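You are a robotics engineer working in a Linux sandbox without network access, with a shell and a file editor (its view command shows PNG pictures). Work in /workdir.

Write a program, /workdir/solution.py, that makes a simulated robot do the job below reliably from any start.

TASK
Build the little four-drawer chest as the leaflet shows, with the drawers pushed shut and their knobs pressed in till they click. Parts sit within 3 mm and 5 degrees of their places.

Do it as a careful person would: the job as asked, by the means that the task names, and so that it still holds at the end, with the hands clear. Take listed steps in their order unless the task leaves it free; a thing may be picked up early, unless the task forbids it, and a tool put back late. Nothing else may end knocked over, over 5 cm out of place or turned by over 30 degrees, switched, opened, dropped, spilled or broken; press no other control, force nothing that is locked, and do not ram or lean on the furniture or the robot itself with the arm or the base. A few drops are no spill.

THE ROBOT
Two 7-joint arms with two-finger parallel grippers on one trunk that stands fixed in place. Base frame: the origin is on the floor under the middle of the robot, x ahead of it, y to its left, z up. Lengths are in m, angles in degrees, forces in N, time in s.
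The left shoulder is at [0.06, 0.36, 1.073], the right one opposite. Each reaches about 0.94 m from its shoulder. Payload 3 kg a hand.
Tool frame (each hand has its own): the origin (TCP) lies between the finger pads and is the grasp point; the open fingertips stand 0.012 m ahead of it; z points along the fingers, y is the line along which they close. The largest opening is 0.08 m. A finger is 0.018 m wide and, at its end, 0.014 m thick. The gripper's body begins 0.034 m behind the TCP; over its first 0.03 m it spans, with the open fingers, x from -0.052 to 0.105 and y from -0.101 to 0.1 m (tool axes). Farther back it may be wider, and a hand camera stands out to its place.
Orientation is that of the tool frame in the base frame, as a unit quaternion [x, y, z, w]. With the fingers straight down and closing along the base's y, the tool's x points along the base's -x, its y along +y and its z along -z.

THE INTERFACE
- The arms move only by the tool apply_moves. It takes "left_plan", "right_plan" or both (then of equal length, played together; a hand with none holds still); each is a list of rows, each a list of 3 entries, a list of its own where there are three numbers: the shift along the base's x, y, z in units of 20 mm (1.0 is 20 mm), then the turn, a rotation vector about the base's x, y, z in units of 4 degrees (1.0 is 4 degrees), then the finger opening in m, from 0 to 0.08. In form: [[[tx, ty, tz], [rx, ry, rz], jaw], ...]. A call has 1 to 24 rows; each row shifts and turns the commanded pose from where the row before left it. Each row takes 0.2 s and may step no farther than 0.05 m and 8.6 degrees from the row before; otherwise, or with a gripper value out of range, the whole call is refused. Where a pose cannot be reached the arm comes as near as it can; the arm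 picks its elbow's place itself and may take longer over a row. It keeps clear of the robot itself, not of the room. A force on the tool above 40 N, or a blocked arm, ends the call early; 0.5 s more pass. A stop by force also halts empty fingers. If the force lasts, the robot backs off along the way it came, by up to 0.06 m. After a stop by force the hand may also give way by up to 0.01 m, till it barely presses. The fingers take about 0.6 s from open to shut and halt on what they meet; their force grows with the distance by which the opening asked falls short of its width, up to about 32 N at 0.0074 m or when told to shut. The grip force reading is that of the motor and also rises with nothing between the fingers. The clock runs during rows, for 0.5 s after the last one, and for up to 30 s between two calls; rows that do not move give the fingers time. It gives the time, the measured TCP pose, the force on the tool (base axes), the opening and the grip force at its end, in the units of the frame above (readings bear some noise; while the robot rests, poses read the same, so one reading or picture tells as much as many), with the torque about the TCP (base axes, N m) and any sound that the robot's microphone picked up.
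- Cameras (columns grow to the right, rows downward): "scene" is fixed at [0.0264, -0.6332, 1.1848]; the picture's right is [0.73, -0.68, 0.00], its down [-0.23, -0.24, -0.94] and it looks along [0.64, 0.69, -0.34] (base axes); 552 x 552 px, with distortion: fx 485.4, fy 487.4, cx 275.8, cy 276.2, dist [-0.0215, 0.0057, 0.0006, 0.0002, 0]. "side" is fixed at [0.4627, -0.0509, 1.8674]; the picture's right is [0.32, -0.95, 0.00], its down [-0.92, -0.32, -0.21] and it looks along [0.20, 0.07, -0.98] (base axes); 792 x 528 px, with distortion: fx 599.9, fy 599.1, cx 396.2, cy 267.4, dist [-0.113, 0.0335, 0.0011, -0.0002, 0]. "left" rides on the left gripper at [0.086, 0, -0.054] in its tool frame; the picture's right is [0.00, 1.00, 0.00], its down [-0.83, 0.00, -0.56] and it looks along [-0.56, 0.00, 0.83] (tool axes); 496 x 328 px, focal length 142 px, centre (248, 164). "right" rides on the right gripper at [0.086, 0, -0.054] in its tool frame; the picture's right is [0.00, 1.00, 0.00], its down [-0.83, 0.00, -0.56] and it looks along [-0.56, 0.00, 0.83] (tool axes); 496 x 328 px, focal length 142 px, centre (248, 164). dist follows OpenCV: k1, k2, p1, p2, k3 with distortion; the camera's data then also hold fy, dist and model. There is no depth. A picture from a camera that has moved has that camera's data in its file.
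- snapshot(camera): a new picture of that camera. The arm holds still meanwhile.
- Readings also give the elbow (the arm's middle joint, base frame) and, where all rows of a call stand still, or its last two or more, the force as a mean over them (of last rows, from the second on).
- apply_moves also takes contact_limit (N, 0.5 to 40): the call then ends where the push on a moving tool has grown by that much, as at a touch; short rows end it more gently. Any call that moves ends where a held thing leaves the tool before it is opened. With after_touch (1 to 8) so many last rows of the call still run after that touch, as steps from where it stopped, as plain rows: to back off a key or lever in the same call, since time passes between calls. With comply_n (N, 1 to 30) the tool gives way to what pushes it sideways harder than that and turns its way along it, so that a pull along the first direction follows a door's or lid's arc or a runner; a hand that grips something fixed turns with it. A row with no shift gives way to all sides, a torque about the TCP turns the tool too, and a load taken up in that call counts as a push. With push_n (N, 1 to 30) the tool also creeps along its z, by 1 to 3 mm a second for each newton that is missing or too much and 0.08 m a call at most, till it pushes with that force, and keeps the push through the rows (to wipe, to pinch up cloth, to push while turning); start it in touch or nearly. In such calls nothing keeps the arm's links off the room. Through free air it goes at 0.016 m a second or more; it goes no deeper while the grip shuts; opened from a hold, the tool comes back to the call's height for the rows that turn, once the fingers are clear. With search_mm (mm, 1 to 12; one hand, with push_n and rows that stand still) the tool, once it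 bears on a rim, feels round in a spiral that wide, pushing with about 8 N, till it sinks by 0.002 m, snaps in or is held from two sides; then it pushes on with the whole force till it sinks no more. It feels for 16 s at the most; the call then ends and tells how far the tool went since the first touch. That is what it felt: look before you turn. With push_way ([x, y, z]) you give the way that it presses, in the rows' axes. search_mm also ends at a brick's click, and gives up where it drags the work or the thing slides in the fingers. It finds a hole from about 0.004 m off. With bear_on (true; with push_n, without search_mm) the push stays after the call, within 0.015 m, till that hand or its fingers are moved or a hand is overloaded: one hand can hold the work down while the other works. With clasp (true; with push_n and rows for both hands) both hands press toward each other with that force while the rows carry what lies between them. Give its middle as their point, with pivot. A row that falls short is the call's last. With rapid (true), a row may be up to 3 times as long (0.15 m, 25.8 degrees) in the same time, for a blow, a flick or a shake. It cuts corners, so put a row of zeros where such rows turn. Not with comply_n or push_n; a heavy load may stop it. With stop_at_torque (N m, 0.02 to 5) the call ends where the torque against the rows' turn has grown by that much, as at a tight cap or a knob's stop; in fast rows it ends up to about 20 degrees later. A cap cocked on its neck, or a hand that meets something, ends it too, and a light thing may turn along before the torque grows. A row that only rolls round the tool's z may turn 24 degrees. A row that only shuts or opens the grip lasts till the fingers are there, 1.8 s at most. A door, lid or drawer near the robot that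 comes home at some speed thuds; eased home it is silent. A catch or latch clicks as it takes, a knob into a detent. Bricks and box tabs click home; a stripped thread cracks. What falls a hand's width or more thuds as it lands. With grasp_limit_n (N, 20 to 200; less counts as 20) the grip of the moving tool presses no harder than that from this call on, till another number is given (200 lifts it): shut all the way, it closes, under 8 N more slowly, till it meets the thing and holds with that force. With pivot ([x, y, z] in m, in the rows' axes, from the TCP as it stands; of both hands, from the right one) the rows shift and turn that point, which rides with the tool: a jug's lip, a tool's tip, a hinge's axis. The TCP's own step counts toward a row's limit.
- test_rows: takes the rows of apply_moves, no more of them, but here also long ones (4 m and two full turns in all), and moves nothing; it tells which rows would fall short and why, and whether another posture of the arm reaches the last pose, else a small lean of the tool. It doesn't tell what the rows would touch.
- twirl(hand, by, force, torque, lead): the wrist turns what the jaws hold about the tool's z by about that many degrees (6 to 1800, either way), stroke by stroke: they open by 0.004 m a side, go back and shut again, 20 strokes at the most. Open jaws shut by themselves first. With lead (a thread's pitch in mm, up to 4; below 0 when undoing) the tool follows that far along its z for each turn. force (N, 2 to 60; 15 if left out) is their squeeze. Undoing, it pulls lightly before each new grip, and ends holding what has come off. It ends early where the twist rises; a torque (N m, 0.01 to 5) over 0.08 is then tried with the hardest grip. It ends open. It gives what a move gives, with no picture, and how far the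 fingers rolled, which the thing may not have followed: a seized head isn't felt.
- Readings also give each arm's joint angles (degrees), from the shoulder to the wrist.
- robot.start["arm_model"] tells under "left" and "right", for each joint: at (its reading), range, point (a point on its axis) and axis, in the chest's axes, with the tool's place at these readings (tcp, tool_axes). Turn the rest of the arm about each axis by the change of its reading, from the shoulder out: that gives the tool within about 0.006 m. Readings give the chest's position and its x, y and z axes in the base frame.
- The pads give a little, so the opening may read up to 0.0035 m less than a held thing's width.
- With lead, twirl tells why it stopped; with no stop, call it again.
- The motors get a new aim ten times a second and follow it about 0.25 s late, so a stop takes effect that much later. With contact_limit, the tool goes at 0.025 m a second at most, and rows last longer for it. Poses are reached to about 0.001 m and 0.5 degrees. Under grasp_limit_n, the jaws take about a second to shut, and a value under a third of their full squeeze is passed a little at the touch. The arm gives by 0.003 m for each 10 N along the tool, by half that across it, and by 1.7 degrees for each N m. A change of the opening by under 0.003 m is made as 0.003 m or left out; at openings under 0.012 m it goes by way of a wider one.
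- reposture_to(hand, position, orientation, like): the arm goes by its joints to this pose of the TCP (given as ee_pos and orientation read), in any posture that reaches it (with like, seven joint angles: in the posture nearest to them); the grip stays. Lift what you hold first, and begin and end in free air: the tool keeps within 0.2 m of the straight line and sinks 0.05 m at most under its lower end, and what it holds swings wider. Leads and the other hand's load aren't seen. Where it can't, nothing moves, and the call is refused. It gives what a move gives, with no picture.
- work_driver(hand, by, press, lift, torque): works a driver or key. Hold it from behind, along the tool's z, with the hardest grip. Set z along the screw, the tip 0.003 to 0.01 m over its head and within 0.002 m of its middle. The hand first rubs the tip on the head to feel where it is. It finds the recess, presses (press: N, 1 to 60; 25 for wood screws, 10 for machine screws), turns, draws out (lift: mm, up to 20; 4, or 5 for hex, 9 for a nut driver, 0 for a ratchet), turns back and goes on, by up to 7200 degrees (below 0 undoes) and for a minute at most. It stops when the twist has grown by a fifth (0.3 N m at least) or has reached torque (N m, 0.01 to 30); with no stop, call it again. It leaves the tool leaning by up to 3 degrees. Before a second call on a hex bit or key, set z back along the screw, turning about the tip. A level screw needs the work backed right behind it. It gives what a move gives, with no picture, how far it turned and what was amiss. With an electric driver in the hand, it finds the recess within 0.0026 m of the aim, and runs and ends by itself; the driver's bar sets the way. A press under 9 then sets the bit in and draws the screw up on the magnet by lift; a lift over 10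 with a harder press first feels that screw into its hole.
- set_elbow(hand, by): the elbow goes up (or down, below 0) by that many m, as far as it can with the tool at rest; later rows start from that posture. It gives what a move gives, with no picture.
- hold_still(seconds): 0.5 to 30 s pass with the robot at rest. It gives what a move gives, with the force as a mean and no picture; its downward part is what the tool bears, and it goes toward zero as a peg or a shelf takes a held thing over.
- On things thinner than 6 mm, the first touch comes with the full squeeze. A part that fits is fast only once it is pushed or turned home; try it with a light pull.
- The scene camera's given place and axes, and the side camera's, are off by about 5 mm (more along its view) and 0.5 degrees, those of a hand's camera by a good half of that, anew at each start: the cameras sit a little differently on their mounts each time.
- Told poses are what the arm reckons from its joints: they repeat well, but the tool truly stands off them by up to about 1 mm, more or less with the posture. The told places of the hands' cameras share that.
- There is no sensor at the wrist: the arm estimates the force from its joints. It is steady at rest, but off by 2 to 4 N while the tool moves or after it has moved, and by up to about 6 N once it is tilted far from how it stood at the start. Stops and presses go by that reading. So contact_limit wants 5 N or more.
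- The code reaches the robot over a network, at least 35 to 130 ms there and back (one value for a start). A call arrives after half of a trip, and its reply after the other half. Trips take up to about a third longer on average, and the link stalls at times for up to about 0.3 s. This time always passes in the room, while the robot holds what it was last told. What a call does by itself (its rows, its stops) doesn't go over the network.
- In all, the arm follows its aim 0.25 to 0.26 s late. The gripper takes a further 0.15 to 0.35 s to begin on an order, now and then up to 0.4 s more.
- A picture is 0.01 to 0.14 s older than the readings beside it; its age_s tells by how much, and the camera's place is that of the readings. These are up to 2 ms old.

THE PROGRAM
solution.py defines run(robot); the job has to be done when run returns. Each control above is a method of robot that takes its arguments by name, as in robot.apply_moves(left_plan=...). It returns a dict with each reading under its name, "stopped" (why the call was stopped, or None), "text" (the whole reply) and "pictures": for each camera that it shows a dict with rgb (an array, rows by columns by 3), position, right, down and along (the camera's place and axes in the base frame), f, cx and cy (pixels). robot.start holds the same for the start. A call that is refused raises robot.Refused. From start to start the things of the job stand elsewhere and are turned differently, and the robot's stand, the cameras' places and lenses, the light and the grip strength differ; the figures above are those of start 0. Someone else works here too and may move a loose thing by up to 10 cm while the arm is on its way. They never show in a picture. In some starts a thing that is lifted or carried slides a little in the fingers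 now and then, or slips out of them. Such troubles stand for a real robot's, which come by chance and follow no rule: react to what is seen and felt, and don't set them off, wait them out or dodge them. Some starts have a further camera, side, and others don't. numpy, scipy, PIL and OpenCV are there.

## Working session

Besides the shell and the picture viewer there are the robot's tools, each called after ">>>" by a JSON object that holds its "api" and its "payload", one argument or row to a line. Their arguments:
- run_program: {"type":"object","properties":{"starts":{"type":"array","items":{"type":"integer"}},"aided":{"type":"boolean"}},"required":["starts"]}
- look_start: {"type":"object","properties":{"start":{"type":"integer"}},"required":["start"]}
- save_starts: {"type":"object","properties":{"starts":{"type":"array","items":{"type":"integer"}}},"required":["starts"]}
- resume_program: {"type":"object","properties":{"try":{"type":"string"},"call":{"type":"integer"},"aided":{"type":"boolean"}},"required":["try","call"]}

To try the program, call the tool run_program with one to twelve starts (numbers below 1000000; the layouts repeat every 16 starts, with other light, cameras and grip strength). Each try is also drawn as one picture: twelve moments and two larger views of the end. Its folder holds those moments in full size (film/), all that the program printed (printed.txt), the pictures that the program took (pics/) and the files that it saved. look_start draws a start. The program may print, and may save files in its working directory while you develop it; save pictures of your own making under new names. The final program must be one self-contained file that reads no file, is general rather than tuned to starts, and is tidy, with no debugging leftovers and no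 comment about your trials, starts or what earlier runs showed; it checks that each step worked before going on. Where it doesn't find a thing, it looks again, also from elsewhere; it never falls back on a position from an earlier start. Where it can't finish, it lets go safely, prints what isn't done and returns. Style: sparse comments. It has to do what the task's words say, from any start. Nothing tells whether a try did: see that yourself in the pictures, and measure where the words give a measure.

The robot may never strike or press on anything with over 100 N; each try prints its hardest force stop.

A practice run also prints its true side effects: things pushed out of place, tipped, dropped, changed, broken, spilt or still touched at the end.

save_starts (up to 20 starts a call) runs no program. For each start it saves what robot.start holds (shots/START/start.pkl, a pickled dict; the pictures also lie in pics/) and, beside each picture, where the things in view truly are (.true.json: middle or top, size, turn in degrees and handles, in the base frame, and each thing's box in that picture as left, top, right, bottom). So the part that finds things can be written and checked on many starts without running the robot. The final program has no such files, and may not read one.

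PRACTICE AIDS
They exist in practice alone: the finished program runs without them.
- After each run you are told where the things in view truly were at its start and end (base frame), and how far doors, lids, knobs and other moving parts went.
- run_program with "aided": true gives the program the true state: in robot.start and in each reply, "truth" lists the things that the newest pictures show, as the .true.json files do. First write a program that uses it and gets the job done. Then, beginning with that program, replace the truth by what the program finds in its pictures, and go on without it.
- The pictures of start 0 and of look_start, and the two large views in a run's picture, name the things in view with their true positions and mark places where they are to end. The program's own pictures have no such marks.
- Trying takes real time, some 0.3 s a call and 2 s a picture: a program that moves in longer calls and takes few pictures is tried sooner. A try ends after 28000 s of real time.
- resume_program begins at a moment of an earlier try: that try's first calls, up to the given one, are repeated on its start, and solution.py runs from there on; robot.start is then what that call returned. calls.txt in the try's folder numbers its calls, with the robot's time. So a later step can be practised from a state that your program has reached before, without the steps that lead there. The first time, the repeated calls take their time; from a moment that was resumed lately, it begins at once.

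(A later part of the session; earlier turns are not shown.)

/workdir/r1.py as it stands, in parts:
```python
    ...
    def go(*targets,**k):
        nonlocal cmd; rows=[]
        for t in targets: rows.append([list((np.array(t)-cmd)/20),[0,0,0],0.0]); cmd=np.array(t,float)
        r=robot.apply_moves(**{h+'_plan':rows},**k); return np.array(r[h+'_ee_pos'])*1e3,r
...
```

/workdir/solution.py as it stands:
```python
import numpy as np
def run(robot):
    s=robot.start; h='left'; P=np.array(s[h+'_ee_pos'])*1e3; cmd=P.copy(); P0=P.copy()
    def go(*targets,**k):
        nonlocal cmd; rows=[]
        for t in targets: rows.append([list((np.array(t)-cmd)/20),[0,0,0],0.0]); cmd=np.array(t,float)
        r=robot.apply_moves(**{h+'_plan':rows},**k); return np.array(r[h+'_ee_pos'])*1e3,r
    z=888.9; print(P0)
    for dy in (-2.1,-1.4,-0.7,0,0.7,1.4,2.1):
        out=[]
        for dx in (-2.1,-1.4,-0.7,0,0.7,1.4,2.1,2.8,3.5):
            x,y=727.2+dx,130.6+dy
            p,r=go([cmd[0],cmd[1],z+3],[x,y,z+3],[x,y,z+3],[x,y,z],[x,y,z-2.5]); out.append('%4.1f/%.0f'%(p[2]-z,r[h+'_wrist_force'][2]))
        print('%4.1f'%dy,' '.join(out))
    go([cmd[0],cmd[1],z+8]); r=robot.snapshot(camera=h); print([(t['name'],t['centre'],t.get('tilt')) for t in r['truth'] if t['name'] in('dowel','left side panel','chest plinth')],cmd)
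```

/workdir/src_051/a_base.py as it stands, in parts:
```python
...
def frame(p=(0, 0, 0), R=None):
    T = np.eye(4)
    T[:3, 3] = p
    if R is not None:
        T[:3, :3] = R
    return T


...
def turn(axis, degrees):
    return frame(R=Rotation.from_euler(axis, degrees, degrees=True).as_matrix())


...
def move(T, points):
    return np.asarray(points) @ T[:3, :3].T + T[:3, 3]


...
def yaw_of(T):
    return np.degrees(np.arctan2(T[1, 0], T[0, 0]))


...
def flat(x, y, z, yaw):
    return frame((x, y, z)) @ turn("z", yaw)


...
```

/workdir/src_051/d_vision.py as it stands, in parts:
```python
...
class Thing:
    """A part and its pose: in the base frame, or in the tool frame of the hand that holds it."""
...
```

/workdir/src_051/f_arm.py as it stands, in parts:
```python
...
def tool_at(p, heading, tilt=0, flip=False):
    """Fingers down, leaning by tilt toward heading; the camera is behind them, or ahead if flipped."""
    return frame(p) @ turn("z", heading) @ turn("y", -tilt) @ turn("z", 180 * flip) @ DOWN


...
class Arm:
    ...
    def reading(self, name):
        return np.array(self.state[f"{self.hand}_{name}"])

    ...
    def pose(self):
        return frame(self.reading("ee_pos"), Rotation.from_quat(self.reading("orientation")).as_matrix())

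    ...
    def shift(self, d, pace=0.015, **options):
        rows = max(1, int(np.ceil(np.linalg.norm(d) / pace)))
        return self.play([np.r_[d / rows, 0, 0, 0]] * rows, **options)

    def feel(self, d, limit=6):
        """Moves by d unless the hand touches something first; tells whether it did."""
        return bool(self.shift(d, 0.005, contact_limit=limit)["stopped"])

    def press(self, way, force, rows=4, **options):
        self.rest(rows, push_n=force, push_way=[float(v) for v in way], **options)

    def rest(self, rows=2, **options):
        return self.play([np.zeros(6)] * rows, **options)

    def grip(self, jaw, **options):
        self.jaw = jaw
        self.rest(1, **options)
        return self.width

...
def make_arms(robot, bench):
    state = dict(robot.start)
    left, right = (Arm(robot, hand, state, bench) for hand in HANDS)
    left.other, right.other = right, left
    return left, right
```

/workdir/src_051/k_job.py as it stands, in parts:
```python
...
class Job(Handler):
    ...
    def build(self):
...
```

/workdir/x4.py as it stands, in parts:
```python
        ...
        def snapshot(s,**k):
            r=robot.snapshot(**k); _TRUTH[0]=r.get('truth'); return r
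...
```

```bash
cd /workdir; cat build.py; sed -n 250,268p runs/051_start67/calls.txt | cut -c1-150; grep -n "fit_dowel" -A42 runs/051_start67/trace.txt | cut -c1-170 | sed -e 's/@e.*//' | head -40
```

```text
import glob,sys
if len(sys.argv)>1:
    s=''.join(open(f).read() for f in sorted(glob.glob('/workdir/src/[a-z]_*.py')))+open('/workdir/devlib.py').read()+'\n'+open(sys.argv[1]).read()
else:
    s=''.join(open(f).read() for f in sorted(glob.glob('/workdir/src/[a-z]_*.py')))
compile(s,'solution.py','exec')
open('/workdir/solution.py','w').write(s)
250 336.8 s snapshot
251 336.9 s test_rows
252 340.2 s apply_moves
253 340.3 s snapshot
254 343.7 s apply_moves
255 344.6 s apply_moves
256 346.0 s apply_moves
257 347.2 s apply_moves
258 348.3 s apply_moves
259 349.9 s apply_moves
260 350.1 s test_rows
261 355.5 s apply_moves
262 358.1 s apply_moves
263 358.2 s snapshot
264 359.2 s apply_moves
265 359.3 s snapshot
266 360.4 s apply_moves
267 361.6 s apply_moves
268 362.9 s apply_moves
172:# # fit_dowel
173-334.9 l apply n20  [ 642.5 -110.6  815.8] r[ 179.8    0.2 -179.8] F[0.8 0.2 1. ] w0.0250  
174-336.6 l apply n5  [ 642.1 -110.4  792.5] r[ 179.8    0.2 -179.8] F[ 0.6  0.6 -0.2] w0.0250  
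175-340.2 l apply n13  [ 642.  -110.5  792.4] r[ 179.8   -0.1 -100.3] F[ 0.1  1.  -0.4] w0.0250  
176-343.7 l apply n14  [ 641.6 -110.9  792.3] r[179.8  -0.  179.8] F[ 0.7  0.1 -0.9] w0.0250  
177-# sight v49 dowel m0.98 [ 641.3 -111.5  740.3] r[0. 0. 0.] TRUE[ 0.7  0.5 -0.3]
178-344.6 l apply n1  [ 641.  -111.8  786.1] r[179.8  -0.  179.9] F[1.  0.  0.5] w0.0250  
179-346.0 l apply n4 {'contact_limit': 6} [ 640.8 -111.4  770.6] r[179.8  -0.  179.9] F[0.  1.1 0.3] w0.0250  
180-347.2 l apply n1  [ 641.2 -111.7  771.4] r[179.8  -0.  179.9] F[0.  0.9 0.6] w0.0070  
181-348.3 l apply n2  [ 641.2 -111.7  771.4] r[179.8  -0.  179.9] F[0.1 1.  0.9] w0.0072  
182-349.9 l apply n5  [ 641.  -111.5  782.3] r[179.8  -0.  179.9] F[-0.1  0.9 -2.2] w0.0072  
183-355.5 l apply n24  [697.7  48.7 906. ] r[179.7  -0.2  61.5] F[ 0.3 -0.1 -1. ] w0.0072  
184-358.1 l apply n10  [727.2 130.4 906.5] r[179.9  -0.3   0.1] F[-0.8 -1.   0. ] w0.0072  
185-# held v50 dowel m0.63 off [ 0.1  0.2 -0.1] r[-0.  0.  0.] TRUE[-0.2  1.  -0.5]
186-# sight v50 plinth m0.91 [727.8  63.7 739.7] r[  0.    0.  -89.9] TRUE[0.2 0.3 0.3]
187-359.2 l apply n1  [727.  130.5 898.7] r[-179.7    0.1    0.2] F[ 0.2  0.4 -0.2] w0.0072  
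188-# held v51 dowel m0.51 off [ 0.1  0.3 -0.1] r[-0. -0.  0.] TRUE[-0.4  0.9  0. ]
189-# sight v51 plinth m0.94 [727.2  63.8 739.3] r[  0.    0.  -89.8] TRUE[0.8 0.2 0.7]
190-360.4 l apply n2 {'contact_limit': 6} [726.6 131.  890.9] r[-179.7    0.1    0.1] F[0.2 0.3 1.1] w0.0072  
191-361.6 l apply n5 {'contact_limit': 6} [727.2 130.5 888.7] r[-179.7    0.1    0.1] F[0.4 0.4 0.6] w0.0072 stopped in row 3 (left hand): the force on the tool changed b
192-362.9 l apply n3 {'push_n': 9, 'push_way': [-0.0, -0.0, -1.0]} [727.7 130.2 888.3] r[-179.8   -0.2    0.2] F[0.4 0.6 8.1] w0.0072  
193-363.7 l apply n1  [726.4 130.4 888.7] r[-179.8   -0.2    0.2] F[ 0.5 -0.1  0.6] w0.0072  
194-364.5 l apply n1 {'contact_limit': 6} [729.  131.6 891.3] r[179.8   0.2   0.1] F[-0.4  0.7 -0.8] w0.0072  
195-365.7 l apply n5 {'contact_limit': 6} [728.9 131.6 888.2] r[179.9   0.2   0.1] F[0.1 0.7 0.8] w0.0072 stopped in row 3 (left hand): the force on the tool changed by a
196-366.9 l apply n3 {'push_n': 9, 'push_way': [-0.0, -0.0, -1.0]} [729.7 131.1 887.8] r[179.8   0.    0.1] F[0.6 0.7 8.1] w0.0072  
197-367.7 l apply n1  [728.4 131.4 888.2] r[179.9   0.2   0.1] F[1.4 0.3 0.8] w0.0072  
198-368.6 l apply n1 {'contact_limit': 6} [725.9 131.6 890.4] r[179.8   0.2   0.1] F[ 1.6  0.4 -0.8] w0.0072  
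199-369.8 l apply n5 {'contact_limit': 6} [726.  131.1 888.4] r[179.8   0.2   0.1] F[ 1.6  1.  -0.1] w0.0072 stopped in row 3 (left hand): the force on the tool changed b
200-371.0 l apply n3 {'push_n': 9, 'push_way': [-0.0, -0.0, -1.0]} [726.7 131.5 888. ] r[179.8  -0.1   0.1] F[1.1 1.  9.5] w0.0072  
201-371.8 l apply n1  [725.9 131.4 888.5] r[-179.9    0.1    0.1] F[3.2 0.7 2.6] w0.0072  
202-372.6 l apply n1 {'contact_limit': 6} [726.9 129.9 890.1] r[-179.9    0.3    0.1] F[ 1.5  1.3 -0.6] w0.0072  
203-373.8 l apply n5 {'contact_limit': 6} [727.  129.8 887.7] r[-179.9    0.3    0.1] F[1.2 0.8 1.1] w0.0072 stopped in row 3 (left hand): the force on the tool changed b
204-375.0 l apply n3 {'push_n': 9, 'push_way': [-0.0, -0.0, -1.0]} [727.5 129.5 887.5] r[-179.9    0.1    0.1] F[0.7 1.  8. ] w0.0072  
205-375.8 l apply n1  [727.1 129.8 887.5] r[-179.9    0.3    0.1] F[1.9 0.8 1.2] w0.0072  
206-376.6 l apply n1 {'contact_limit': 6} [727.1 132.5 891.4] r[-179.9    0.3    0.1] F[ 1.5 -0.1 -0.2] w0.0072  
207-377.8 l apply n5 {'contact_limit': 6} [726.9 132.8 887.8] r[-179.9    0.3    0.1] F[1.7 0.1 0.4] w0.0072 stopped in row 3 (left hand): the force on the tool changed b
208-379.1 l apply n3 {'push_n': 9, 'push_way': [-0.0, -0.0, -1.0]} [727.7 132.1 887.4] r[-179.9    0.1    0.1] F[0.6 0.5 8.2] w0.0072  
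209-379.9 l apply n1  [727.2 132.9 887.5] r[-179.9    0.2    0.1] F[ 1.4 -0.1  0.3] w0.0072  
210-380.7 l apply n1 {'contact_limit': 6} [730.4 131.3 889.5] r[-179.9    0.2    0.1] F[ 0.4  0.1 -1.3] w0.0072  
211-381.9 l apply n4 {'contact_limit': 6} [730.6 131.1 886.9] r[-179.9    0.2    0.1] F[0.2 0.  0. ] w0.0072 stopped in row 3 (left hand): the force on the tool changed b
```

```bash
cd /workdir; cat > rlib.py <<'E'
class R:
    def __init__(s,robot,hand='left'):
        s.robot=robot; b=Thing('b',None,frame((0.5,0.04,0.74))); s.arms=make_arms(robot,b); s.a=s.arms[HANDS.index(hand)]; s.a.jaw=0; s.a.safe_rows=lambda st:len(st)
    def truth(s,name='dowel'):
        r=s.robot.snapshot(camera=s.a.hand); p=s.a.pose[:3,3]
        c=[t for t in r['truth'] if t['name']==name]
        return min(c,key=lambda t:np.linalg.norm(np.array(t['centre'])-p)) if c else None
    def st(s):
        t=s.truth(); return 'none' if t is None else '%s t%d'%(np.round(np.array(t['centre'])*1e3-s.a.pose[:3,3]*1e3).astype(int).tolist(),t['tilt'])
    def at(s,x,y,z,yaw=None,pace=0.01):
        yaw=s.yaw if yaw is None else yaw; s.yaw=yaw
        s.a.go(tool_at((x*MM,y*MM,z*MM),yaw),pace=pace)
    def p(s): return np.round(s.a.pose[:3,3]*1e3,1)
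    def regrip(s,x,y,top,old,new,yaw=None):
        a=s.a; s.at(x,y,top+old+6); a.feel(-UP*0.012,5); a.grip(0.02); a.rest(1)
        s.at(x,y,top+old); s.at(x,y,top+new,yaw); a.grip(0); a.rest(); s.at(x,y,top+new+8)
E
cat > r2.py <<'E'
exec_lib
def run(robot):
    r=R(robot); a=r.a; r.yaw=yaw_of(a.pose)+180; Y=r.yaw; print(Y,r.p(),r.st()); g=31; X,W=712,130.8
    for new,yaw in ((26,Y),(22,Y),(31,Y-90),(26,Y-90),(31,Y)):
        r.regrip(X,W,858,g,new,yaw); g=new; out=[r.st()]
        for i in range(4):
            r.at(X,W,858+g+3); a.feel(-UP*0.01,6); p=r.p(); a.press(-UP,9,3); d=r.p()-p; a.shift(UP*0.012)
            out.append('d%s'%np.round(d,1).tolist())
        print(new,round(yaw-Y),' '.join(out),r.st(),r.truth('left side panel')['centre'],a.reading('grasp_force'))
E
mk(){ python3 - "$1" <<'E'
import sys
s=open(sys.argv[1]).read().replace('exec_lib',open('rlib.py').read()); open('/tmp/exp.py','w').write(s)
E
python3 build.py /tmp/exp.py; }; mk r2.py
cat > mk.sh <<'E'
python3 -c "
import sys
s=open('$1').read().replace('exec_lib',open('rlib.py').read()); open('/tmp/exp.py','w').write(s)"
python3 build.py /tmp/exp.py
E
```

```text
(no output)
```

>>> {"api": "resume_program", "payload": {
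  "try": "051_start67",
  "call": 264,
  "aided": true
}}

```text
start 67: the program ran to its end; ended at 508 s after 157 calls; force stops 0; side effects: cc dowel1 is still touched; picture: runs/053_start67/film.png
truly, at the start (base frame, m): chest plinth middle [0.875, 0.051, 0.751], turned -179.0 degrees; left side panel middle [0.688, 0.412, 0.801], turned -90.0 degrees; right side panel middle [0.688, 0.288, 0.801], turned -90.0 degrees; middle panel middle [0.685, 0.35, 0.801], turned -90.0 degrees; back panel middle [0.7, 0.21, 0.797], turned 0.0 degrees; dowel middle [0.785, 0.235, 0.764], turned 38.0 degrees; dowel middle [0.724, 0.146, 0.755], turned 115.0 degrees; chest top middle [0.833, 0.362, 0.768], turned 88.0 degrees; small drawer middle [0.832, -0.121, 0.771], turned -90.0 degrees; small drawer middle [0.832, -0.194, 0.771], turned -90.0 degrees; small drawer middle [0.832, -0.267, 0.771], turned -90.0 degrees; small drawer middle [0.832, -0.34, 0.771], turned -90.0 degrees; drawer knob middle [0.706, -0.12, 0.758], turned -90.0 degrees; drawer knob middle [0.706, -0.193, 0.758], turned -90.0 degrees; drawer knob middle [0.706, -0.266, 0.758], turned -90.0 degrees; drawer knob middle [0.706, -0.339, 0.758], turned -90.0 degrees
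truly, at the end (base frame, m): chest plinth middle [0.728, 0.064, 0.751], turned -90.0 degrees; left side panel middle [0.732, 0.128, 0.806], turned -90.0 degrees; right side panel middle [0.732, 0.0, 0.806], turned -90.0 degrees; middle panel middle [0.725, 0.065, 0.806], turned -90.0 degrees; back panel middle [0.776, 0.064, 0.81], turned -90.0 degrees; dowel middle [0.785, 0.235, 0.764], turned 38.0 degrees; dowel middle [0.71, 0.13, 0.88], turned -54.0 degrees; chest top middle [0.833, 0.362, 0.768], turned 88.0 degrees; small drawer middle [0.832, -0.121, 0.771], turned -90.0 degrees; small drawer middle [0.832, -0.194, 0.771], turned -90.0 degrees; small drawer middle [0.832, -0.267, 0.771], turned -90.0 degrees; small drawer middle [0.832, -0.34, 0.771], turned -90.0 degrees; drawer knob middle [0.706, -0.12, 0.758], turned -90.0 degrees; drawer knob middle [0.706, -0.193, 0.758], turned -90.0 degrees; drawer knob middle [0.706, -0.266, 0.758], turned -90.0 degrees; drawer knob middle [0.706, -0.339, 0.758], turned -90.0 degrees
180.22952474683345 [727.3 130.4 898.8] [-1, 1, -17] t0
26 0 [-1, 0, -11] t0 d[0.0, -0.2, -0.1] d[0.1, -0.4, -0.1] d[0.0, -0.1, 0.0] d[0.0, -0.1, -0.1] [-2, 0, -10] t2 [0.731, 0.129, 0.806] 22.0
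22 0 [-3, 0, -7] t0 d[1.1, -0.3, 0.1] d[0.1, -0.7, -0.2] d[0.1, -0.3, 0.0] d[0.5, 0.3, -0.3] [-4, 0, -6] t1 [0.731, 0.129, 0.806] 20.9
31 -90 [0, 1, -15] t1 d[-0.1, 0.3, 0.0] d[-0.1, 0.2, -0.1] d[0.0, -0.5, -0.1] d[-0.2, 0.1, -0.1] [0, 1, -15] t0 [0.731, 0.129, 0.806] 21.2
26 -90 [0, 1, -14] t0 d[0.3, 0.2, 0.0] d[0.0, 0.0, -0.1] d[0.0, 1.2, -0.1] d[-0.2, 0.1, 0.0] [0, 1, -14] t0 [0.732, 0.129, 0.806] 20.9
31 0 [-1, 0, -16] t1 d[-0.1, 0.0, -0.1] d[-0.1, -0.7, 0.0] d[0.0, -0.6, 0.1] d[0.1, -0.6, -0.2] [-2, 0, -16] t1 [0.732, 0.128, 0.806] 21.0
```

```bash
cd /workdir; cat > r3.py <<'E'
exec_lib
def run(robot):
    r=R(robot); a=r.a; r.yaw=yaw_of(a.pose)+180; Y=r.yaw; g=31; X,W=712,130.5
    r.regrip(X,W,858,g,26,Y); g=26
    for dx,dy in ((2.5,0),(-2.5,0),(0,2.5),(0,-2.5),(2,2),(-2,-2)):
        t=r.truth(); off=np.array(t['centre'])*1e3-r.p(); P=r.truth('left side panel')['centre']
        hx,hy=P[0]*1e3-3-off[0],P[1]*1e3+3-off[1]
        r.at(hx+dx,hy+dy,858+g+4); a.feel(-UP*0.008,5); p=r.p(); t0=a.state['time_s']
        rep=a.rest(2,push_n=8,push_way=[0,0,-1],search_mm=4)
        txt=' '.join(l for l in rep['text'].split('\n') if not l.startswith(('left_','right_','chest','time_s','left joints','right joints','stops so far')))
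        print((dx,dy),'z%.1f'%(p[2]-858-g),np.round(r.p()-p,1),'%.0fs'%(a.state['time_s']-t0),txt[-150:],r.st(),end=' ')
        hit=a.feel(UP*(858+g+12-r.p()[2])*MM,12); P=r.truth('left side panel'); print('up',hit,r.st(),P['centre'],P['tilt'])
        if P['centre'][2]>0.807 or P['tilt']>2 or hit: break
E
sh mk.sh r3.py
```

```text
(no output)
```

>>> {"api": "resume_program", "payload": {
  "try": "051_start67",
  "call": 264,
  "aided": true
}}

```text
start 67: the program ran to its end; ended at 451 s after 63 calls; force stops 0; side effects: cc dowel1 is still touched; picture: runs/054_start67/film.png
truly, at the start (base frame, m): chest plinth middle [0.875, 0.051, 0.751], turned -179.0 degrees; left side panel middle [0.688, 0.412, 0.801], turned -90.0 degrees; right side panel middle [0.688, 0.288, 0.801], turned -90.0 degrees; middle panel middle [0.685, 0.35, 0.801], turned -90.0 degrees; back panel middle [0.7, 0.21, 0.797], turned 0.0 degrees; dowel middle [0.785, 0.235, 0.764], turned 38.0 degrees; dowel middle [0.724, 0.146, 0.755], turned 115.0 degrees; chest top middle [0.833, 0.362, 0.768], turned 88.0 degrees; small drawer middle [0.832, -0.121, 0.771], turned -90.0 degrees; small drawer middle [0.832, -0.194, 0.771], turned -90.0 degrees; small drawer middle [0.832, -0.267, 0.771], turned -90.0 degrees; small drawer middle [0.832, -0.34, 0.771], turned -90.0 degrees; drawer knob middle [0.706, -0.12, 0.758], turned -90.0 degrees; drawer knob middle [0.706, -0.193, 0.758], turned -90.0 degrees; drawer knob middle [0.706, -0.266, 0.758], turned -90.0 degrees; drawer knob middle [0.706, -0.339, 0.758], turned -90.0 degrees
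truly, at the end (base frame, m): chest plinth middle [0.728, 0.064, 0.751], turned -90.0 degrees; left side panel middle [0.73, 0.129, 0.806], turned -90.0 degrees; right side panel middle [0.731, 0.0, 0.806], turned -90.0 degrees; middle panel middle [0.724, 0.065, 0.806], turned -90.0 degrees; back panel middle [0.775, 0.064, 0.81], turned -90.0 degrees; dowel middle [0.785, 0.235, 0.764], turned 38.0 degrees; dowel middle [0.728, 0.131, 0.888], turned -56.0 degrees; chest top middle [0.833, 0.362, 0.768], turned 88.0 degrees; small drawer middle [0.832, -0.121, 0.771], turned -90.0 degrees; small drawer middle [0.832, -0.194, 0.771], turned -90.0 degrees; small drawer middle [0.832, -0.267, 0.771], turned -90.0 degrees; small drawer middle [0.832, -0.34, 0.771], turned -90.0 degrees; drawer knob middle [0.706, -0.12, 0.758], turned -90.0 degrees; drawer knob middle [0.706, -0.193, 0.758], turned -90.0 degrees; drawer knob middle [0.706, -0.266, 0.758], turned -90.0 degrees; drawer knob middle [0.706, -0.339, 0.758], turned -90.0 degrees
(2.5, 0) z0.3 [ -2.7  -3.5 -14.1] 13s -0.0027, -0.003, -0.0139] stopped in row 2 (left hand): it sank and bears again, or is held from two sides; the commanded pose is now the measured one [-1, 0, -8] t1 up False [-1, 1, -9] t1 [0.731, 0.129, 0.806] 0
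(-2.5, 0) z-2.3 [  2.5  -0.5 -11.4] 4s [0.0021, 0.0001, -0.0114] stopped in row 2 (left hand): it sank and bears again, or is held from two sides; the commanded pose is now the measured one [-2, 0, -8] t1 up False [-1, 0, -9] t0 [0.731, 0.128, 0.806] 0
(0, 2.5) z-2.4 [ -0.8  -2.8 -11.4] 7s 0.0011, -0.0026, -0.0114] stopped in row 2 (left hand): it sank and bears again, or is held from two sides; the commanded pose is now the measured one [-1, 0, -8] t0 up False [-1, 0, -9] t0 [0.73, 0.128, 0.806] 0
(0, -2.5) z-2.6 [ 0.4 -1.1  0. ] 17s the left tool went since the first touch: [0.0002, -0.0005, 0.0] [0, 0, -8] t1 up False [-1, 0, -9] t1 [0.731, 0.129, 0.806] 0
(2, 2) z-2.5 [ -4.3  -1.8 -11.4] 7s 0.0042, -0.0018, -0.0114] stopped in row 2 (left hand): it sank and bears again, or is held from two sides; the commanded pose is now the measured one [-1, 0, -8] t1 up False [0, 0, -9] t1 [0.73, 0.129, 0.806] 0
(-2, -2) z-2.4 [  2.3   1.3 -11.7] 6s [0.0022, 0.0016, -0.0114] stopped in row 2 (left hand): it sank and bears again, or is held from two sides; the commanded pose is now the measured one [-1, 0, -8] t0 up False [-1, 0, -9] t0 [0.73, 0.129, 0.806] 0
```

```bash
cd /workdir; cat src/h_mover.py | sed -n 1,110p; sed -i 's/    r.regrip(X,W,858,g,26,Y); g=26/    pass/; s/for dx,dy in ((2.5,0),(-2.5,0),(0,2.5),(0,-2.5),(2,2),(-2,-2)):/for dx,dy in ((2,0),(-2,0),(0,2),(0,-2),(1.5,1.5),(-1.5,-1.5),(1.5,-1.5),(-1.5,1.5)):/; s/txt\[-150:\]/"SANK" if "sank" in txt else txt[-100:]/' r3.py; sed -i 's/r.at(hx+dx,hy+dy,858+g+4)/r.at(hx+dx,hy+dy,858+g+3)/' r3.py; sh mk.sh r3.py
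```

```text
# ---------------------------------------------------------------- moving among the things

REST_POSTURE = np.radians([0, -6, 0, 130, 0, 55, 0])
HAND_BODY = [(-24, 24, -105, 105, -106, -33), (-55, -20, -19, 19, -83, -39), (20, 90, -15, 15, -101, -60),
             (74, 96, -14, 14, -62, -45), (80, 107, -14, 14, -80, -57), (-48, 48, -48, 48, -230, -106)]


@functools.lru_cache(None)
def hand_shape(jaw_mm):
    j = jaw_mm / 2
    finger = [(-9, 9, j, j + 14.5, -6, 12.4), (-10.5, 10.5, j + 2, j + 20, -14, -6), (-11, 11, j + 6, j + 26, -36, -14)]
    return Shape(finger + [(a, b, -d, -c, e, f) for a, b, c, d, e, f in finger] + HAND_BODY, step=4)


def hand_at(T, jaw):
    return Thing("hand", hand_shape(round(jaw / MM)), T)


def clear(poses, jaw, things, margin=MM, held=None):
    """Whether the hand, and what it holds, keeps off the things at all these poses."""
    movers = [hand_at(np.eye(4), jaw)] + [held] * bool(held)
    return not any(touch(m.shape, T @ m.pose, t.shape, t.pose, margin) for T in poses for m in movers for t in things)


def stretch(arm, T):
    """How far the wrist is from the shoulder with the tool at T."""
    return np.linalg.norm(move(T, (0, 0, -0.21)) - arm.chain.shoulder)


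def in_range(arm, poses):
    return all(stretch(arm, T) < 0.81 for T in poses)


class Mover:
    """Picks arms, postures and routes. An option is (arm, the tool poses it has to follow, a note for the caller)."""

    def __init__(self, robot):
        self.robot, self.world = robot, World()
        self.arms = make_arms(robot, self.world.bench)
        self.steadying = None

    def obstacles(self, arm, *but):
        other = arm.other
        return self.world.obstacles(*but) + [hand_at(other.pose, other.jaw)] * (other is self.steadying)

    def nearest_arms(self, *poses):
        return sorted(self.arms, key=lambda arm: max(np.linalg.norm(T[:3, 3] - arm.chain.shoulder) for T in poses))

    def home(self, arm):
        heading, (x, y, _) = yaw_of(self.world.bench.pose), arm.chain.shoulder
        return flat(x, y, self.world.level + 0.33, heading) @ tool_at((0.35, 0, 0.02), 0)

    def aloft(self, arm, T):
        """A pose over T that has room for a change of posture: high, off the leaflet and not too near the shoulder."""
        bench = self.world.bench.pose
        x, y, _ = move(inv(bench), T[:3, 3])
        if arm.other is self.steadying:
            y = (y + move(inv(bench), self.home(arm)[:3, 3])[1]) / 2
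        poses = [frame(move(bench, (x, y, 0.32)), T[:3, :3]) for x in np.arange(min(x, 0.1), 0.2, 0.02)]
        return next((pose for pose in poses if stretch(arm, pose) > 0.27), poses[-1])

    def routes(self, arm, B):
        """Ways to B that keep clear of things: across at the level of either end, or as little above it as may be."""
        A, things, jaw = arm.pose, self.obstacles(arm), max(arm.jaw, arm.width)
        d, levels = between(A, B), sorted((A[2, 3], B[2, 3]), reverse=True)
        inward, along = self.world.bench.pose[:3, :2].T
        bends = [inward * (inward @ d[:3]), along * (along @ d[:3]), d[:3] / 2 - 0.08 * inward]
        halves = [np.r_[bend, d[3:] / 2] for bend in bends]
        if apart(A, B)[1] > 170:
            halves += [np.r_[bend, d[3:] / 2 - np.pi * unit(d[3:])] for bend in [d[:3] / 2] + bends]
        for margin, low in itertools.product((0.011, 0.002, 0), levels[:1 + int(abs(d[2]) > 0.03)]):
            vias = [[]] + [[nudged(A, half)] for half in halves]
            for z in np.arange(low, max(low + 0.01, self.world.level + 0.42), 0.012):
                if not vias or z > low + 0.01 and not clear([at_height(A, z), at_height(B, z)], jaw, things, 0):
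                    break
                blocked = []
                for via in vias:
                    legs = [at_height(T, z) for T in [A, *via, B]]
                    checked = [A] * int(z < A[2, 3]) + legs + [B] * int(z < B[2, 3])
                    if clear(sampled(checked, 0.015, 8), jaw, things, margin, arm.held):
                        yield legs + [B]
                    else:
                        blocked.append(via)
                vias = blocked

    def route(self, arm, B, may_strain=True):
        """A way to B that the arm can follow, if possible with ease."""
        strained = []
        for way in self.routes(arm, B):
            if self.ease(arm, [arm.pose] + way, arm.joints[None])[0] <= 0:
                strained.append(way)
            elif arm.can_follow(*way):
                return way
        return next((way for way in strained if may_strain and arm.can_follow(*way)), None)

    def try_travel(self, arm, T, jaw=None, may_strain=True):
        way = self.route(arm, T, may_strain)
        if way:
            arm.go(*way, pace=0.03 if arm.held else 0.045, jaw=jaw)
        off, angle = apart(arm.pose, T)
        return off < 0.006 and angle < 3

    def travel(self, arm, T):
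        if not (self.try_travel(arm, T) or self.try_travel(arm, T)):
            raise Trouble(f"the {arm.hand} hand did not get to its place")

    def retire(self, arm):
        home = self.home(arm)
```

>>> {"api": "resume_program", "payload": {
  "try": "051_start67",
  "call": 264,
  "aided": true
}}

```text
start 67: the program ran to its end; ended at 520 s after 72 calls; force stops 0; side effects: cc dowel1 is still touched; picture: runs/055_start67/film.png
truly, at the start (base frame, m): chest plinth middle [0.875, 0.051, 0.751], turned -179.0 degrees; left side panel middle [0.688, 0.412, 0.801], turned -90.0 degrees; right side panel middle [0.688, 0.288, 0.801], turned -90.0 degrees; middle panel middle [0.685, 0.35, 0.801], turned -90.0 degrees; back panel middle [0.7, 0.21, 0.797], turned 0.0 degrees; dowel middle [0.785, 0.235, 0.764], turned 38.0 degrees; dowel middle [0.724, 0.146, 0.755], turned 115.0 degrees; chest top middle [0.833, 0.362, 0.768], turned 88.0 degrees; small drawer middle [0.832, -0.121, 0.771], turned -90.0 degrees; small drawer middle [0.832, -0.194, 0.771], turned -90.0 degrees; small drawer middle [0.832, -0.267, 0.771], turned -90.0 degrees; small drawer middle [0.832, -0.34, 0.771], turned -90.0 degrees; drawer knob middle [0.706, -0.12, 0.758], turned -90.0 degrees; drawer knob middle [0.706, -0.193, 0.758], turned -90.0 degrees; drawer knob middle [0.706, -0.266, 0.758], turned -90.0 degrees; drawer knob middle [0.706, -0.339, 0.758], turned -90.0 degrees
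truly, at the end (base frame, m): chest plinth middle [0.7, 0.068, 0.751], turned -81.0 degrees; left side panel middle [0.693, 0.132, 0.806], turned -81.0 degrees; right side panel middle [0.714, 0.005, 0.806], turned -81.0 degrees; middle panel middle [0.697, 0.067, 0.806], turned -81.0 degrees; back panel middle [0.747, 0.075, 0.81], turned -81.0 degrees; dowel middle [0.785, 0.235, 0.764], turned 38.0 degrees; dowel middle [0.686, 0.136, 0.894], turned -75.0 degrees; chest top middle [0.833, 0.362, 0.768], turned 88.0 degrees; small drawer middle [0.832, -0.121, 0.771], turned -90.0 degrees; small drawer middle [0.832, -0.194, 0.771], turned -90.0 degrees; small drawer middle [0.832, -0.267, 0.771], turned -90.0 degrees; small drawer middle [0.832, -0.34, 0.771], turned -90.0 degrees; drawer knob middle [0.706, -0.12, 0.758], turned -90.0 degrees; drawer knob middle [0.706, -0.193, 0.758], turned -90.0 degrees; drawer knob middle [0.706, -0.266, 0.758], turned -90.0 degrees; drawer knob middle [0.706, -0.339, 0.758], turned -90.0 degrees
(2, 0) z0.1 [ 0.8 -5.1 -5.1] 17s the left tool went since the first touch: [0.0003, -0.0043, -0.0053] [-2, 0, -11] t1 up False [-1, 0, -10] t0 [0.731, 0.129, 0.806] 0
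(-2, 0) z-4.5 [ 1.2  1.7 -5.9] 9s SANK [-3, 0, -10] t15 up False [-3, 0, -9] t15 [0.725, 0.129, 0.806] 0
(0, 2) z-5.5 [-3.2  3.9 -6. ] 17s the left tool went since the first touch: [-0.0032, 0.0045, -0.0037] [-4, 0, -8] t23 up False [-4, 0, -8] t23 [0.717, 0.131, 0.806] 0
(0, -2) z-5.1 [-2.   4.3 -8.1] 17s the left tool went since the first touch: [-0.0022, 0.0049, -0.0048] [-5, 0, -7] t33 up False [-5, 0, -7] t33 [0.709, 0.134, 0.806] 0
(1.5, 1.5) z-5.0 [ -1.3   3.6 -12. ] 18s the left tool went since the first touch: [-0.002, 0.0042, -0.0058] [-6, 0, -5] t49 up False [-6, 0, -5] t49 [0.701, 0.134, 0.806] 0
(-1.5, -1.5) z-4.7 [  2.6   0.  -14.2] 10s SANK [-8, 0, -3] t66 up False [-7, 0, -3] t66 [0.701, 0.134, 0.806] 0
(1.5, -1.5) z-5.0 [  1.2  -0.9 -13.9] 18s the left tool went since the first touch: [0.0008, -0.0003, 0.0] [-8, 0, -3] t67 up False [-7, 0, -3] t67 [0.692, 0.131, 0.806] 0
(-1.5, 1.5) z-4.8 [ -0.4  -0.3 -14.3] 18s the left tool went since the first touch: [-0.0004, 0.0004, 0.0] [-8, 0, -3] t67 up False [-8, 0, -3] t67 [0.693, 0.132, 0.806] 0
```

```bash
cd /workdir; cat > r4.py <<'E'
exec_lib
def run(robot):
    s=robot.start; hand=min(HANDS,key=lambda h:s[h+'_gripper_width'])
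    r=R(robot,hand); a=r.a; r.yaw=yaw_of(a.pose)+180; Y=r.yaw; g=31
    name=min(('left side panel','right side panel'),key=lambda n:abs(r.truth(n)['centre'][1]-a.pose[1,3]) if r.truth(n) else 9)
    def hole():
        P=r.truth(name); return move(flat(*P['centre'],P['yaw']),(-0.003 if name[0]=='l' else 0.003,-0.003,0))*1e3,move(turn('z',P['yaw']),(0,-1,0))
    H,front=hole(); X,W,_=r.p()+front*15
    r.regrip(X,W,858,g,22,Y); g=22; print(hand,name,round(Y),a.reading('grasp_force'),r.st())
    for dx,dy in ((2,0),(-2,0),(0,2),(0,-2),(1.5,1.5),(-1.5,-1.5),(1.5,-1.5),(-1.5,1.5)):
        t=r.truth(); off=np.array(t['centre'])*1e3-r.p(); hx,hy,_=hole()[0]-off
        r.at(hx+dx,hy+dy,858+g+3); a.feel(-UP*0.008,5); p=r.p(); t0=a.state['time_s']
        rep=a.rest(2,push_n=8,push_way=[0,0,-1],search_mm=4)
        txt=rep['stopped'] or ''
        print((dx,dy),'z%.1f'%(p[2]-858-g),np.round(r.p()-p,1),'%.0fs'%(a.state['time_s']-t0),"SANK" if "sank" in txt else txt[:90],r.st(),end=' ')
        hit=a.feel(UP*(858+g+12-r.p()[2])*MM,12); P=r.truth(name); print('up',int(hit),P['centre'],P['tilt'])
        if P['centre'][2]>0.807 or P['tilt']>2 or hit or r.truth()['tilt']>8: break
E
sh mk.sh r4.py
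```

```text
(no output)
```

>>> {"api": "resume_program", "payload": {
  "try": "051_start67",
  "call": 264,
  "aided": true
}}

```text
start 67: the program ran to its end; ended at 442 s after 87 calls; force stops 0; side effects: cc dowel1 is still touched; picture: runs/056_start67/film.png
truly, at the start (base frame, m): chest plinth middle [0.875, 0.051, 0.751], turned -179.0 degrees; left side panel middle [0.688, 0.412, 0.801], turned -90.0 degrees; right side panel middle [0.688, 0.288, 0.801], turned -90.0 degrees; middle panel middle [0.685, 0.35, 0.801], turned -90.0 degrees; back panel middle [0.7, 0.21, 0.797], turned 0.0 degrees; dowel middle [0.785, 0.235, 0.764], turned 38.0 degrees; dowel middle [0.724, 0.146, 0.755], turned 115.0 degrees; chest top middle [0.833, 0.362, 0.768], turned 88.0 degrees; small drawer middle [0.832, -0.121, 0.771], turned -90.0 degrees; small drawer middle [0.832, -0.194, 0.771], turned -90.0 degrees; small drawer middle [0.832, -0.267, 0.771], turned -90.0 degrees; small drawer middle [0.832, -0.34, 0.771], turned -90.0 degrees; drawer knob middle [0.706, -0.12, 0.758], turned -90.0 degrees; drawer knob middle [0.706, -0.193, 0.758], turned -90.0 degrees; drawer knob middle [0.706, -0.266, 0.758], turned -90.0 degrees; drawer knob middle [0.706, -0.339, 0.758], turned -90.0 degrees
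truly, at the end (base frame, m): chest plinth middle [0.728, 0.064, 0.751], turned -90.0 degrees; left side panel middle [0.731, 0.128, 0.806], turned -90.0 degrees; right side panel middle [0.731, 0.0, 0.806], turned -90.0 degrees; middle panel middle [0.724, 0.065, 0.806], turned -90.0 degrees; back panel middle [0.775, 0.064, 0.81], turned -90.0 degrees; dowel middle [0.785, 0.235, 0.764], turned 38.0 degrees; dowel middle [0.728, 0.131, 0.886], turned -56.0 degrees; chest top middle [0.833, 0.362, 0.768], turned 88.0 degrees; small drawer middle [0.832, -0.121, 0.771], turned -90.0 degrees; small drawer middle [0.832, -0.194, 0.771], turned -90.0 degrees; small drawer middle [0.832, -0.267, 0.771], turned -90.0 degrees; small drawer middle [0.832, -0.34, 0.771], turned -90.0 degrees; drawer knob middle [0.706, -0.12, 0.758], turned -90.0 degrees; drawer knob middle [0.706, -0.193, 0.758], turned -90.0 degrees; drawer knob middle [0.706, -0.266, 0.758], turned -90.0 degrees; drawer knob middle [0.706, -0.339, 0.758], turned -90.0 degrees
left left side panel 180 21.4 [0, 0, -7] t0
(2, 0) z0.5 [ -2.1  -0.6 -10.5] 4s SANK [0, 0, -7] t0 up 0 [0.731, 0.129, 0.806] 0
(-2, 0) z-0.1 [ 1.6 -0.6 -9.8] 4s SANK [-1, 0, -7] t0 up 0 [0.731, 0.128, 0.806] 0
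(0, 2) z0.1 [ -0.5  -1.5 -10. ] 5s SANK [-1, 0, -7] t0 up 0 [0.731, 0.129, 0.806] 0
(0, -2) z-1.4 [-0.7 -1.  -8. ] 4s SANK [-1, 0, -7] t0 up 0 [0.731, 0.129, 0.806] 0
(1.5, 1.5) z-0.6 [-2.3 -1.1 -9.3] 4s SANK [-1, 1, -6] t0 up 0 [0.731, 0.128, 0.806] 0
(-1.5, -1.5) z-0.7 [ 1.5  1.3 -9.1] 6s SANK [-1, 0, -6] t2 up 0 [0.731, 0.129, 0.806] 0
(1.5, -1.5) z-1.6 [-0.3  0.3 -8.1] 3s SANK [-1, 0, -6] t2 up 0 [0.731, 0.129, 0.806] 0
(-1.5, 1.5) z-1.3 [ 0.5 -3.2 -8.5] 6s SANK [0, 0, -5] t1 up 0 [0.731, 0.128, 0.806] 0
```

>>> {"api": "resume_program", "payload": {
  "try": "051_start68",
  "call": 242,
  "aided": true
}}

```text
start 68: the program ran to its end; ended at 341 s after 23 calls; force stops 0; side effects: cc dowel0 is still touched; picture: runs/057_start68/film.png
truly, at the start (base frame, m): chest plinth middle [0.758, -0.007, 0.751], turned 84.0 degrees; left side panel middle [0.634, 0.356, 0.801], turned -89.0 degrees; right side panel middle [0.635, 0.232, 0.801], turned -89.0 degrees; middle panel middle [0.632, 0.294, 0.801], turned -89.0 degrees; back panel middle [0.648, 0.154, 0.797], turned 1.0 degrees; dowel middle [0.642, 0.033, 0.755], turned -110.0 degrees; dowel middle [0.752, 0.129, 0.764], turned -27.0 degrees; chest top middle [0.796, 0.301, 0.768], turned -89.0 degrees; small drawer middle [0.782, -0.171, 0.771], turned -90.0 degrees; small drawer middle [0.782, -0.244, 0.771], turned -90.0 degrees; small drawer middle [0.782, -0.317, 0.771], turned -90.0 degrees; small drawer middle [0.782, -0.39, 0.771], turned -90.0 degrees; drawer knob middle [0.656, -0.17, 0.758], turned -90.0 degrees; drawer knob middle [0.656, -0.243, 0.758], turned -90.0 degrees; drawer knob middle [0.656, -0.316, 0.758], turned -90.0 degrees; drawer knob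 middle [0.656, -0.389, 0.758], turned -90.0 degrees
truly, at the end (base frame, m): chest plinth middle [0.676, 0.019, 0.751], turned -87.0 degrees; left side panel middle [0.677, 0.085, 0.821], turned -87.0 degrees; right side panel middle [0.683, -0.045, 0.806], turned -87.0 degrees; middle panel middle [0.673, 0.019, 0.806], turned -87.0 degrees; back panel middle [0.724, 0.021, 0.81], turned -88.0 degrees; dowel middle [0.674, 0.088, 0.881], turned 80.0 degrees; dowel middle [0.752, 0.129, 0.764], turned -27.0 degrees; chest top middle [0.796, 0.301, 0.768], turned -89.0 degrees; small drawer middle [0.782, -0.171, 0.771], turned -90.0 degrees; small drawer middle [0.782, -0.244, 0.771], turned -90.0 degrees; small drawer middle [0.782, -0.317, 0.771], turned -90.0 degrees; small drawer middle [0.782, -0.39, 0.771], turned -90.0 degrees; drawer knob middle [0.656, -0.17, 0.758], turned -90.0 degrees; drawer knob middle [0.656, -0.243, 0.758], turned -90.0 degrees; drawer knob middle [0.656, -0.316, 0.758], turned -90.0 degrees; drawer knob middle [0.656, -0.389, 0.758], turned -90.0 degrees
left left side panel 182 27.7 [0, 0, -6] t0
(2, 0) z-1.1 [-6.1  2.1 -6. ] 17s  [0, 0, -6] t1 up 0 [0.677, 0.085, 0.821] 1
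```

```bash
cd /workdir; ls -d runs/0{30,4[0-6],51}* | wc -l; grep -h "TROUBLE" runs/0{30,3[1-9],4[0-6],51}*/trace.txt | sed 's/# TROUBLE //' | sort | uniq -c | sort -rn | head -30; grep -l "dowel slipped" runs/*/trace.txt; sed -n 99,272p src/g_world.py
```

```text
36
     28 the dowel was not found
     14 no way to take a drawer
     11 the left side panel was not found
     10 the knob was not found
     10 the drawer is not where it was
      9 the right side panel was not found
      8 the plinth is not where it was
      7 the knob is not where it was
      7 the drawer was not found
      7 no way to hold the chest
      7 no way to fit the dowel
      6 the drawer has been moved
      6 the dowel is not in its seat
      5 the right side panel slipped out of the fingers
      5 the drawer slipped out of the fingers
      4 the fingers missed the knob
      4 the fingers met something on their way to the dowel
      3 the right side panel does not go into its seat
      3 the plinth is not as it was
      3 the fingers met something on their way to the drawer
      2 the top slipped out of the fingers
      2 the top is not where it was
      2 the right hand did not get to its place
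      2 the left side panel slipped out of the fingers
      2 the drawer has slid to the fingertips
      2 the drawer does not go into its opening
      2 the dowel slipped out of the fingers
      2 the dowel has been moved
      2 the chest has been moved
      1 the right side panel is not where it was
runs/040_start44/trace.txt
runs/040_start47/trace.txt
    def attach(self, part, seat):
        """Notes the part as fitted. Those of the carcass become one shape with the plinth."""
        part.seat, part.fitted, part.hand = seat, True, None
        if part.holder is not self.board:
            part.pose = None
            built = [(p.shape, p.seat) for p in self.fitted if p.holder is not self.board]
            self.chest.shape = joined([(PLINTH, np.eye(4))] + built)
        self.follow_chest()

    def follow_chest(self):
        for part in self.drawers + self.knobs:
            if part.fitted:
                part.pose = self.chest.pose @ part.seat

    def chart(self, views, scene=(), cell=2 * MM):
        return Chart(views, self.bench.pose, (-0.04, 0.42, -0.56, 0.56), cell, scene)

    def best_views(self, views, thing):
        points, others = move(thing.pose, thing.shape.points[::7]), [t for t in self.scene if t is not thing]
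        return sorted(views, key=lambda v: -v.sees(points, others).sum() / apart(v.camera, thing.pose)[0] ** 2)[:4]

    def choose(self, views, thing, poses, spread=ON_BENCH, enough=GOOD):
        """Gives the thing the best matching of the poses, or none."""
        outcomes = [(0.0, None)]
        for thing.pose in poses:
            fit(self.best_views(views, thing), {thing: spread}, self.scene)
            outcomes.append((thing.match * thing.count / (thing.count + 15), thing.pose))
        thing.match, thing.pose = max(outcomes, key=lambda o: o[0])
        if thing.match < enough:
            thing.pose = None
        return thing.pose is not None

    def find_fixtures(self, views):
        """Finds rack and board, each as one shape with the parts that it holds."""
        chart, found = self.chart(views), []
        for plate in (self.rack, self.board):
            stored = [(part.shape, part.home) for part in self.parts if part.holder is plate]
            loaded = Thing(plate.name, joined([(plate.shape, np.eye(4))] + stored, 3))
            places = chart.scan(loaded.shape, np.eye(4), np.arange(-115, -64, 1.5), np.arange(-16, 9, 4) * MM, 2)
            self.choose(views, loaded, [T for _, T in places], sigmas(20, 20, 5, 0, 0, 10), 0.3)
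            found.append(loaded)
        if all(loaded.pose is not None for loaded in found):
            self.rack.pose, self.board.pose = (loaded.pose for loaded in found)
            self.set_level((self.rack.pose[2, 3] + self.board.pose[2, 3]) / 2)
            return True

    def set_level(self, z):
        self.bench.pose = at_height(self.bench.pose, z)
        for thing in self.scene:
            thing.pose = self.stood(thing.pose, thing.shape) if thing in self.parts else at_height(thing.pose, z)

    def find_leaflet(self, views):
        """The leaflet as steps that lean back from its white foot."""
        chart = Chart(views, self.bench.pose, (0.28, 0.46, -0.56, 0.56), 4 * MM, self.scene)
        light = chart.blend(0, lambda picture: picture.min(2, keepdims=True), 0.1)[..., 0]
        white = ndimage.binary_opening(light > 0.75 * np.percentile(light, 96), iterations=2)
        cells = chart.corner + np.argwhere(white & (white.sum(1, keepdims=True) > 25)) * chart.cell
        if len(cells):
            front, y = cells[:, 0].min(), np.median(cells[:, 1])
            boxes = [(front + 0.3 * z, 0.6, y - 0.33, y + 0.33, z, z + 0.03) for z in np.arange(0, 0.3, 0.03)]
            self.leaflet.shape, self.leaflet.pose = Shape(np.array(boxes) / MM, step=12), self.bench.pose

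    def find_by_edges(self, views, part):
        places = self.chart(views).scan(part.shape, np.eye(4), np.arange(0, 360, 3), (0, 0.009), 12)
        poses = [T for _, T in sorted(places, key=lambda place: -place[0])
                 if abs(self.ground(T[:3, 3]) - T[2, 3]) < 2 * MM and self.vacant(part, T, -5 * MM)]
        poses = [T @ turn("z", a) for T in poses[:3] for a in (0, 180)]
        poses += [T for T in [part.origin] if T is not None and self.vacant(part, T)]
        poses = [T for T in poses if part.pose is None or T[:3, 0] @ part.pose[:3, 0] > 0]
        if self.choose(views, part, poses) and part.shape is PLINTH and self.slot_contrast(views) < 0:
            self.choose(views, part, [part.pose @ turn("z", 180)])
        return part.pose is not None

    def find_fallen(self, views, part, last):
        """A dropped part may lie in any way: it is sought by its colour, then fitted by its edges."""
        others, shape = self.obstacles(part, self.leaflet), part.shape
        chart = self.chart([tinted(view, part.colours, others, self.level + 0.024) for view in views], others, 4 * MM)
        free = (T for T in tumbles(chart, shape, last)
                if all(t.shape.holds(move(inv(t.pose) @ T, shape.core)).mean() < 0.2 for t in others))
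        poses, outcomes = list(itertools.islice(free, 6)), [(0.0, 0.0, None)]
        for size, kept in ((6, 3), (8, 2), (4, 1), (2, 1)):
            fits = []
            for part.pose in [X for T in poses for X in shape.alike(T) if apart(last, X)[1] < 135]:
                spread = hinged(sigmas(*[size] * 6), frame(-part.pose[:3, :3] @ shape.middle))
                match = locate(self.best_views(views, part), part, spread, self.scene, 2)
                fits.append((match * part.count ** 0.2 * (1 - apart(last, part.pose)[1] / 800), match, part.pose))
            outcomes += fits
            poses = [T for *_, T in sorted(fits, key=lambda o: -o[0])[:kept]]
        _, part.match, part.pose = max(outcomes, key=lambda o: o[0])
        return part.match > 0.55

    def slot_contrast(self, views):
        """The plinth's slots are darker than its face, so this is below 0 if it is taken the wrong way round."""
        spots = np.array([(x + dx, y + dy, 22) for x, y in ((0, -46.7), (-PITCH, 53.2), (PITCH, 53.2))
                          for dx in (-3, 0, 3) for dy in (-1, 0, 1)]) * MM
        slots, faces = (move(self.chest.pose, spots * (a, a, 1)) for a in (1, -1))
        total = count = 0
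        for view in views:
            dark, light = (np.log(view.sample(view.project(p)[None]).mean(2)[0].clip(0) + 5) for p in (slots, faces))
            weight = view.sees(slots + MM * UP, self.scene) * view.sees(faces + MM * UP, self.scene)
            weight = weight / apart(view.camera, self.chest.pose)[0] ** 4
            total, count = total + weight @ (light - dark), count + weight.sum()
        return total / (count + 1e-6)

    def find_dowel(self, views, dowel):
        """Dowels are too thin for a scan of edges: it takes pale spots with a bright top, and fits the edges there."""
        others = [part for part in self.obstacles(dowel) if part in self.parts]
        chart, outcomes = self.chart(views, others), [(0.075, None)]
        for lift in (0, 0.009):
            body = np.minimum(*(chart.blend(lift + z, paleness) for z in (0.018, 0.028)))
            score = cv2.GaussianBlur(np.sqrt(body * chart.blend(lift + 0.03, glint)), (0, 0), 1)
            score -= np.maximum(*(cv2.morphologyEx(score, cv2.MORPH_OPEN, np.ones(n)) for n in ((1, 13), (13, 1))))
            score -= 2 * ndimage.median_filter(score, 15)
            for cell in peaks(score, 7, 20):
                dowel.pose = frame(chart.points(cell, lift)[0])
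                room = min(part.shape.distance(move(inv(part.pose) @ dowel.pose, DOWEL.middle / 2)) for part in others)
                grounds = self.ground(move(dowel.pose, DOWEL.points[::6]))
                if score[tuple(cell)] > 0.09 and room > 5 * MM and np.abs(grounds - dowel.pose[2, 3]).min() < 2 * MM:
                    locate(self.best_views(views, dowel), dowel, sigmas(6, 6, 0, 0, 0, 0), self.scene)
                    worth = score[tuple(cell)] * dowel.match * dowel.count / (dowel.count + 15)
                    if self.vacant(dowel, raised(dowel.pose, 4 * MM), -1.5 * MM):
                        outcomes.append((worth, dowel.pose))
        dowel.match, dowel.pose = max(outcomes, key=lambda o: o[0])
        return dowel.pose is not None

    def find_knob(self, views, knob):
        """Knobs shine too much for a scan of edges: it matches their plan with what has the colour of brass."""
        chart = self.chart(views, [part for part in self.obstacles(knob) if part in self.parts])
        outcomes, yaws = [(0.1, None)], np.arange(0, 360, 7.5)
        grid = np.mgrid[-22:22.1:0.5, -22:22.1:0.5, 0:1].reshape(3, -1).T * MM
        for lift in (0, 0.009):
            brass, scores = chart.blend(lift + 0.009, brassiness)[..., 0], []
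            for yaw in yaws:
                spots = move(turn("z", -yaw), grid)[:, None]
                plan = ((spots > KNOB.solids[..., 0]) & (spots < KNOB.solids[..., 1])).all(2).any(1).reshape(89, 89)
                plan = cv2.GaussianBlur(plan.astype(np.float32), (0, 0), 2)[::4, ::4]
                rim = cv2.dilate(plan, np.ones((7, 7))) - plan
                scores.append(cv2.filter2D(brass, -1, plan / plan.sum() - rim / rim.sum()))
            best = np.max(scores, 0)
            for i, j in peaks(best, 9, 12):
                yaw = yaws[np.argmax([score[i, j] for score in scores])]
                pose = frame(chart.points((i, j), lift + 0.009)[0], self.bench.pose[:3, :3]) @ turn("z", yaw)
                if abs(self.ground(pose[:3, 3]) - self.level - lift) < 2 * MM and self.vacant(knob, pose):
                    outcomes.append((best[i, j], pose))
        knob.match, knob.pose = max(outcomes, key=lambda o: o[0])
        return knob.pose is not None

    def find(self, views, part):
        last = part.pose
        {DOWEL: self.find_dowel, KNOB: self.find_knob}.get(part.shape, self.find_by_edges)(views, part)
        standing = part.match, part.pose
        if part.origin is not None and part.colours is not None and part.match < 0.75:
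            if not self.find_fallen(views, part, last) or part.match < standing[0] + 0.08:
                part.match, part.pose = standing
        return part.pose is not None

    def take_stock(self, views, eyes):
        """Finds the parts, then refines them together with the cameras. Returns those not found."""
        stored = [part for part in self.parts if part.holder]
        for part in stored:
            part.pose = part.holder.pose @ part.home
        for part in (self.chest, self.top):
            self.find_by_edges(views, part)
        for lift in (2, 2, 0):
            free = {thing: sigmas(2, 2, lift, 0, 0, 1) for thing in self.scene}
            fit(views, free | {eye: sigmas(1, 1, 1, 0.3, 0.3, 0.3) for eye in eyes}, reaches=(2, 1.2))
            sunk = [p.pose[2, 3] - self.stood(p.pose, p.shape)[2, 3] for p in self.scene if p in self.parts]
            self.set_level((self.rack.pose[2, 3] + self.board.pose[2, 3]) / 2 + np.median(sunk))
        for part in self.panels + self.drawers + [self.top] * (self.top.pose is not None):
            part.colours = palette(views, part, self.obstacles(part))
        for dowel in self.dowels:
            self.find_dowel(views, dowel)
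        self.find_leaflet(views)
        return [part for part in self.parts if part.pose is None]
```

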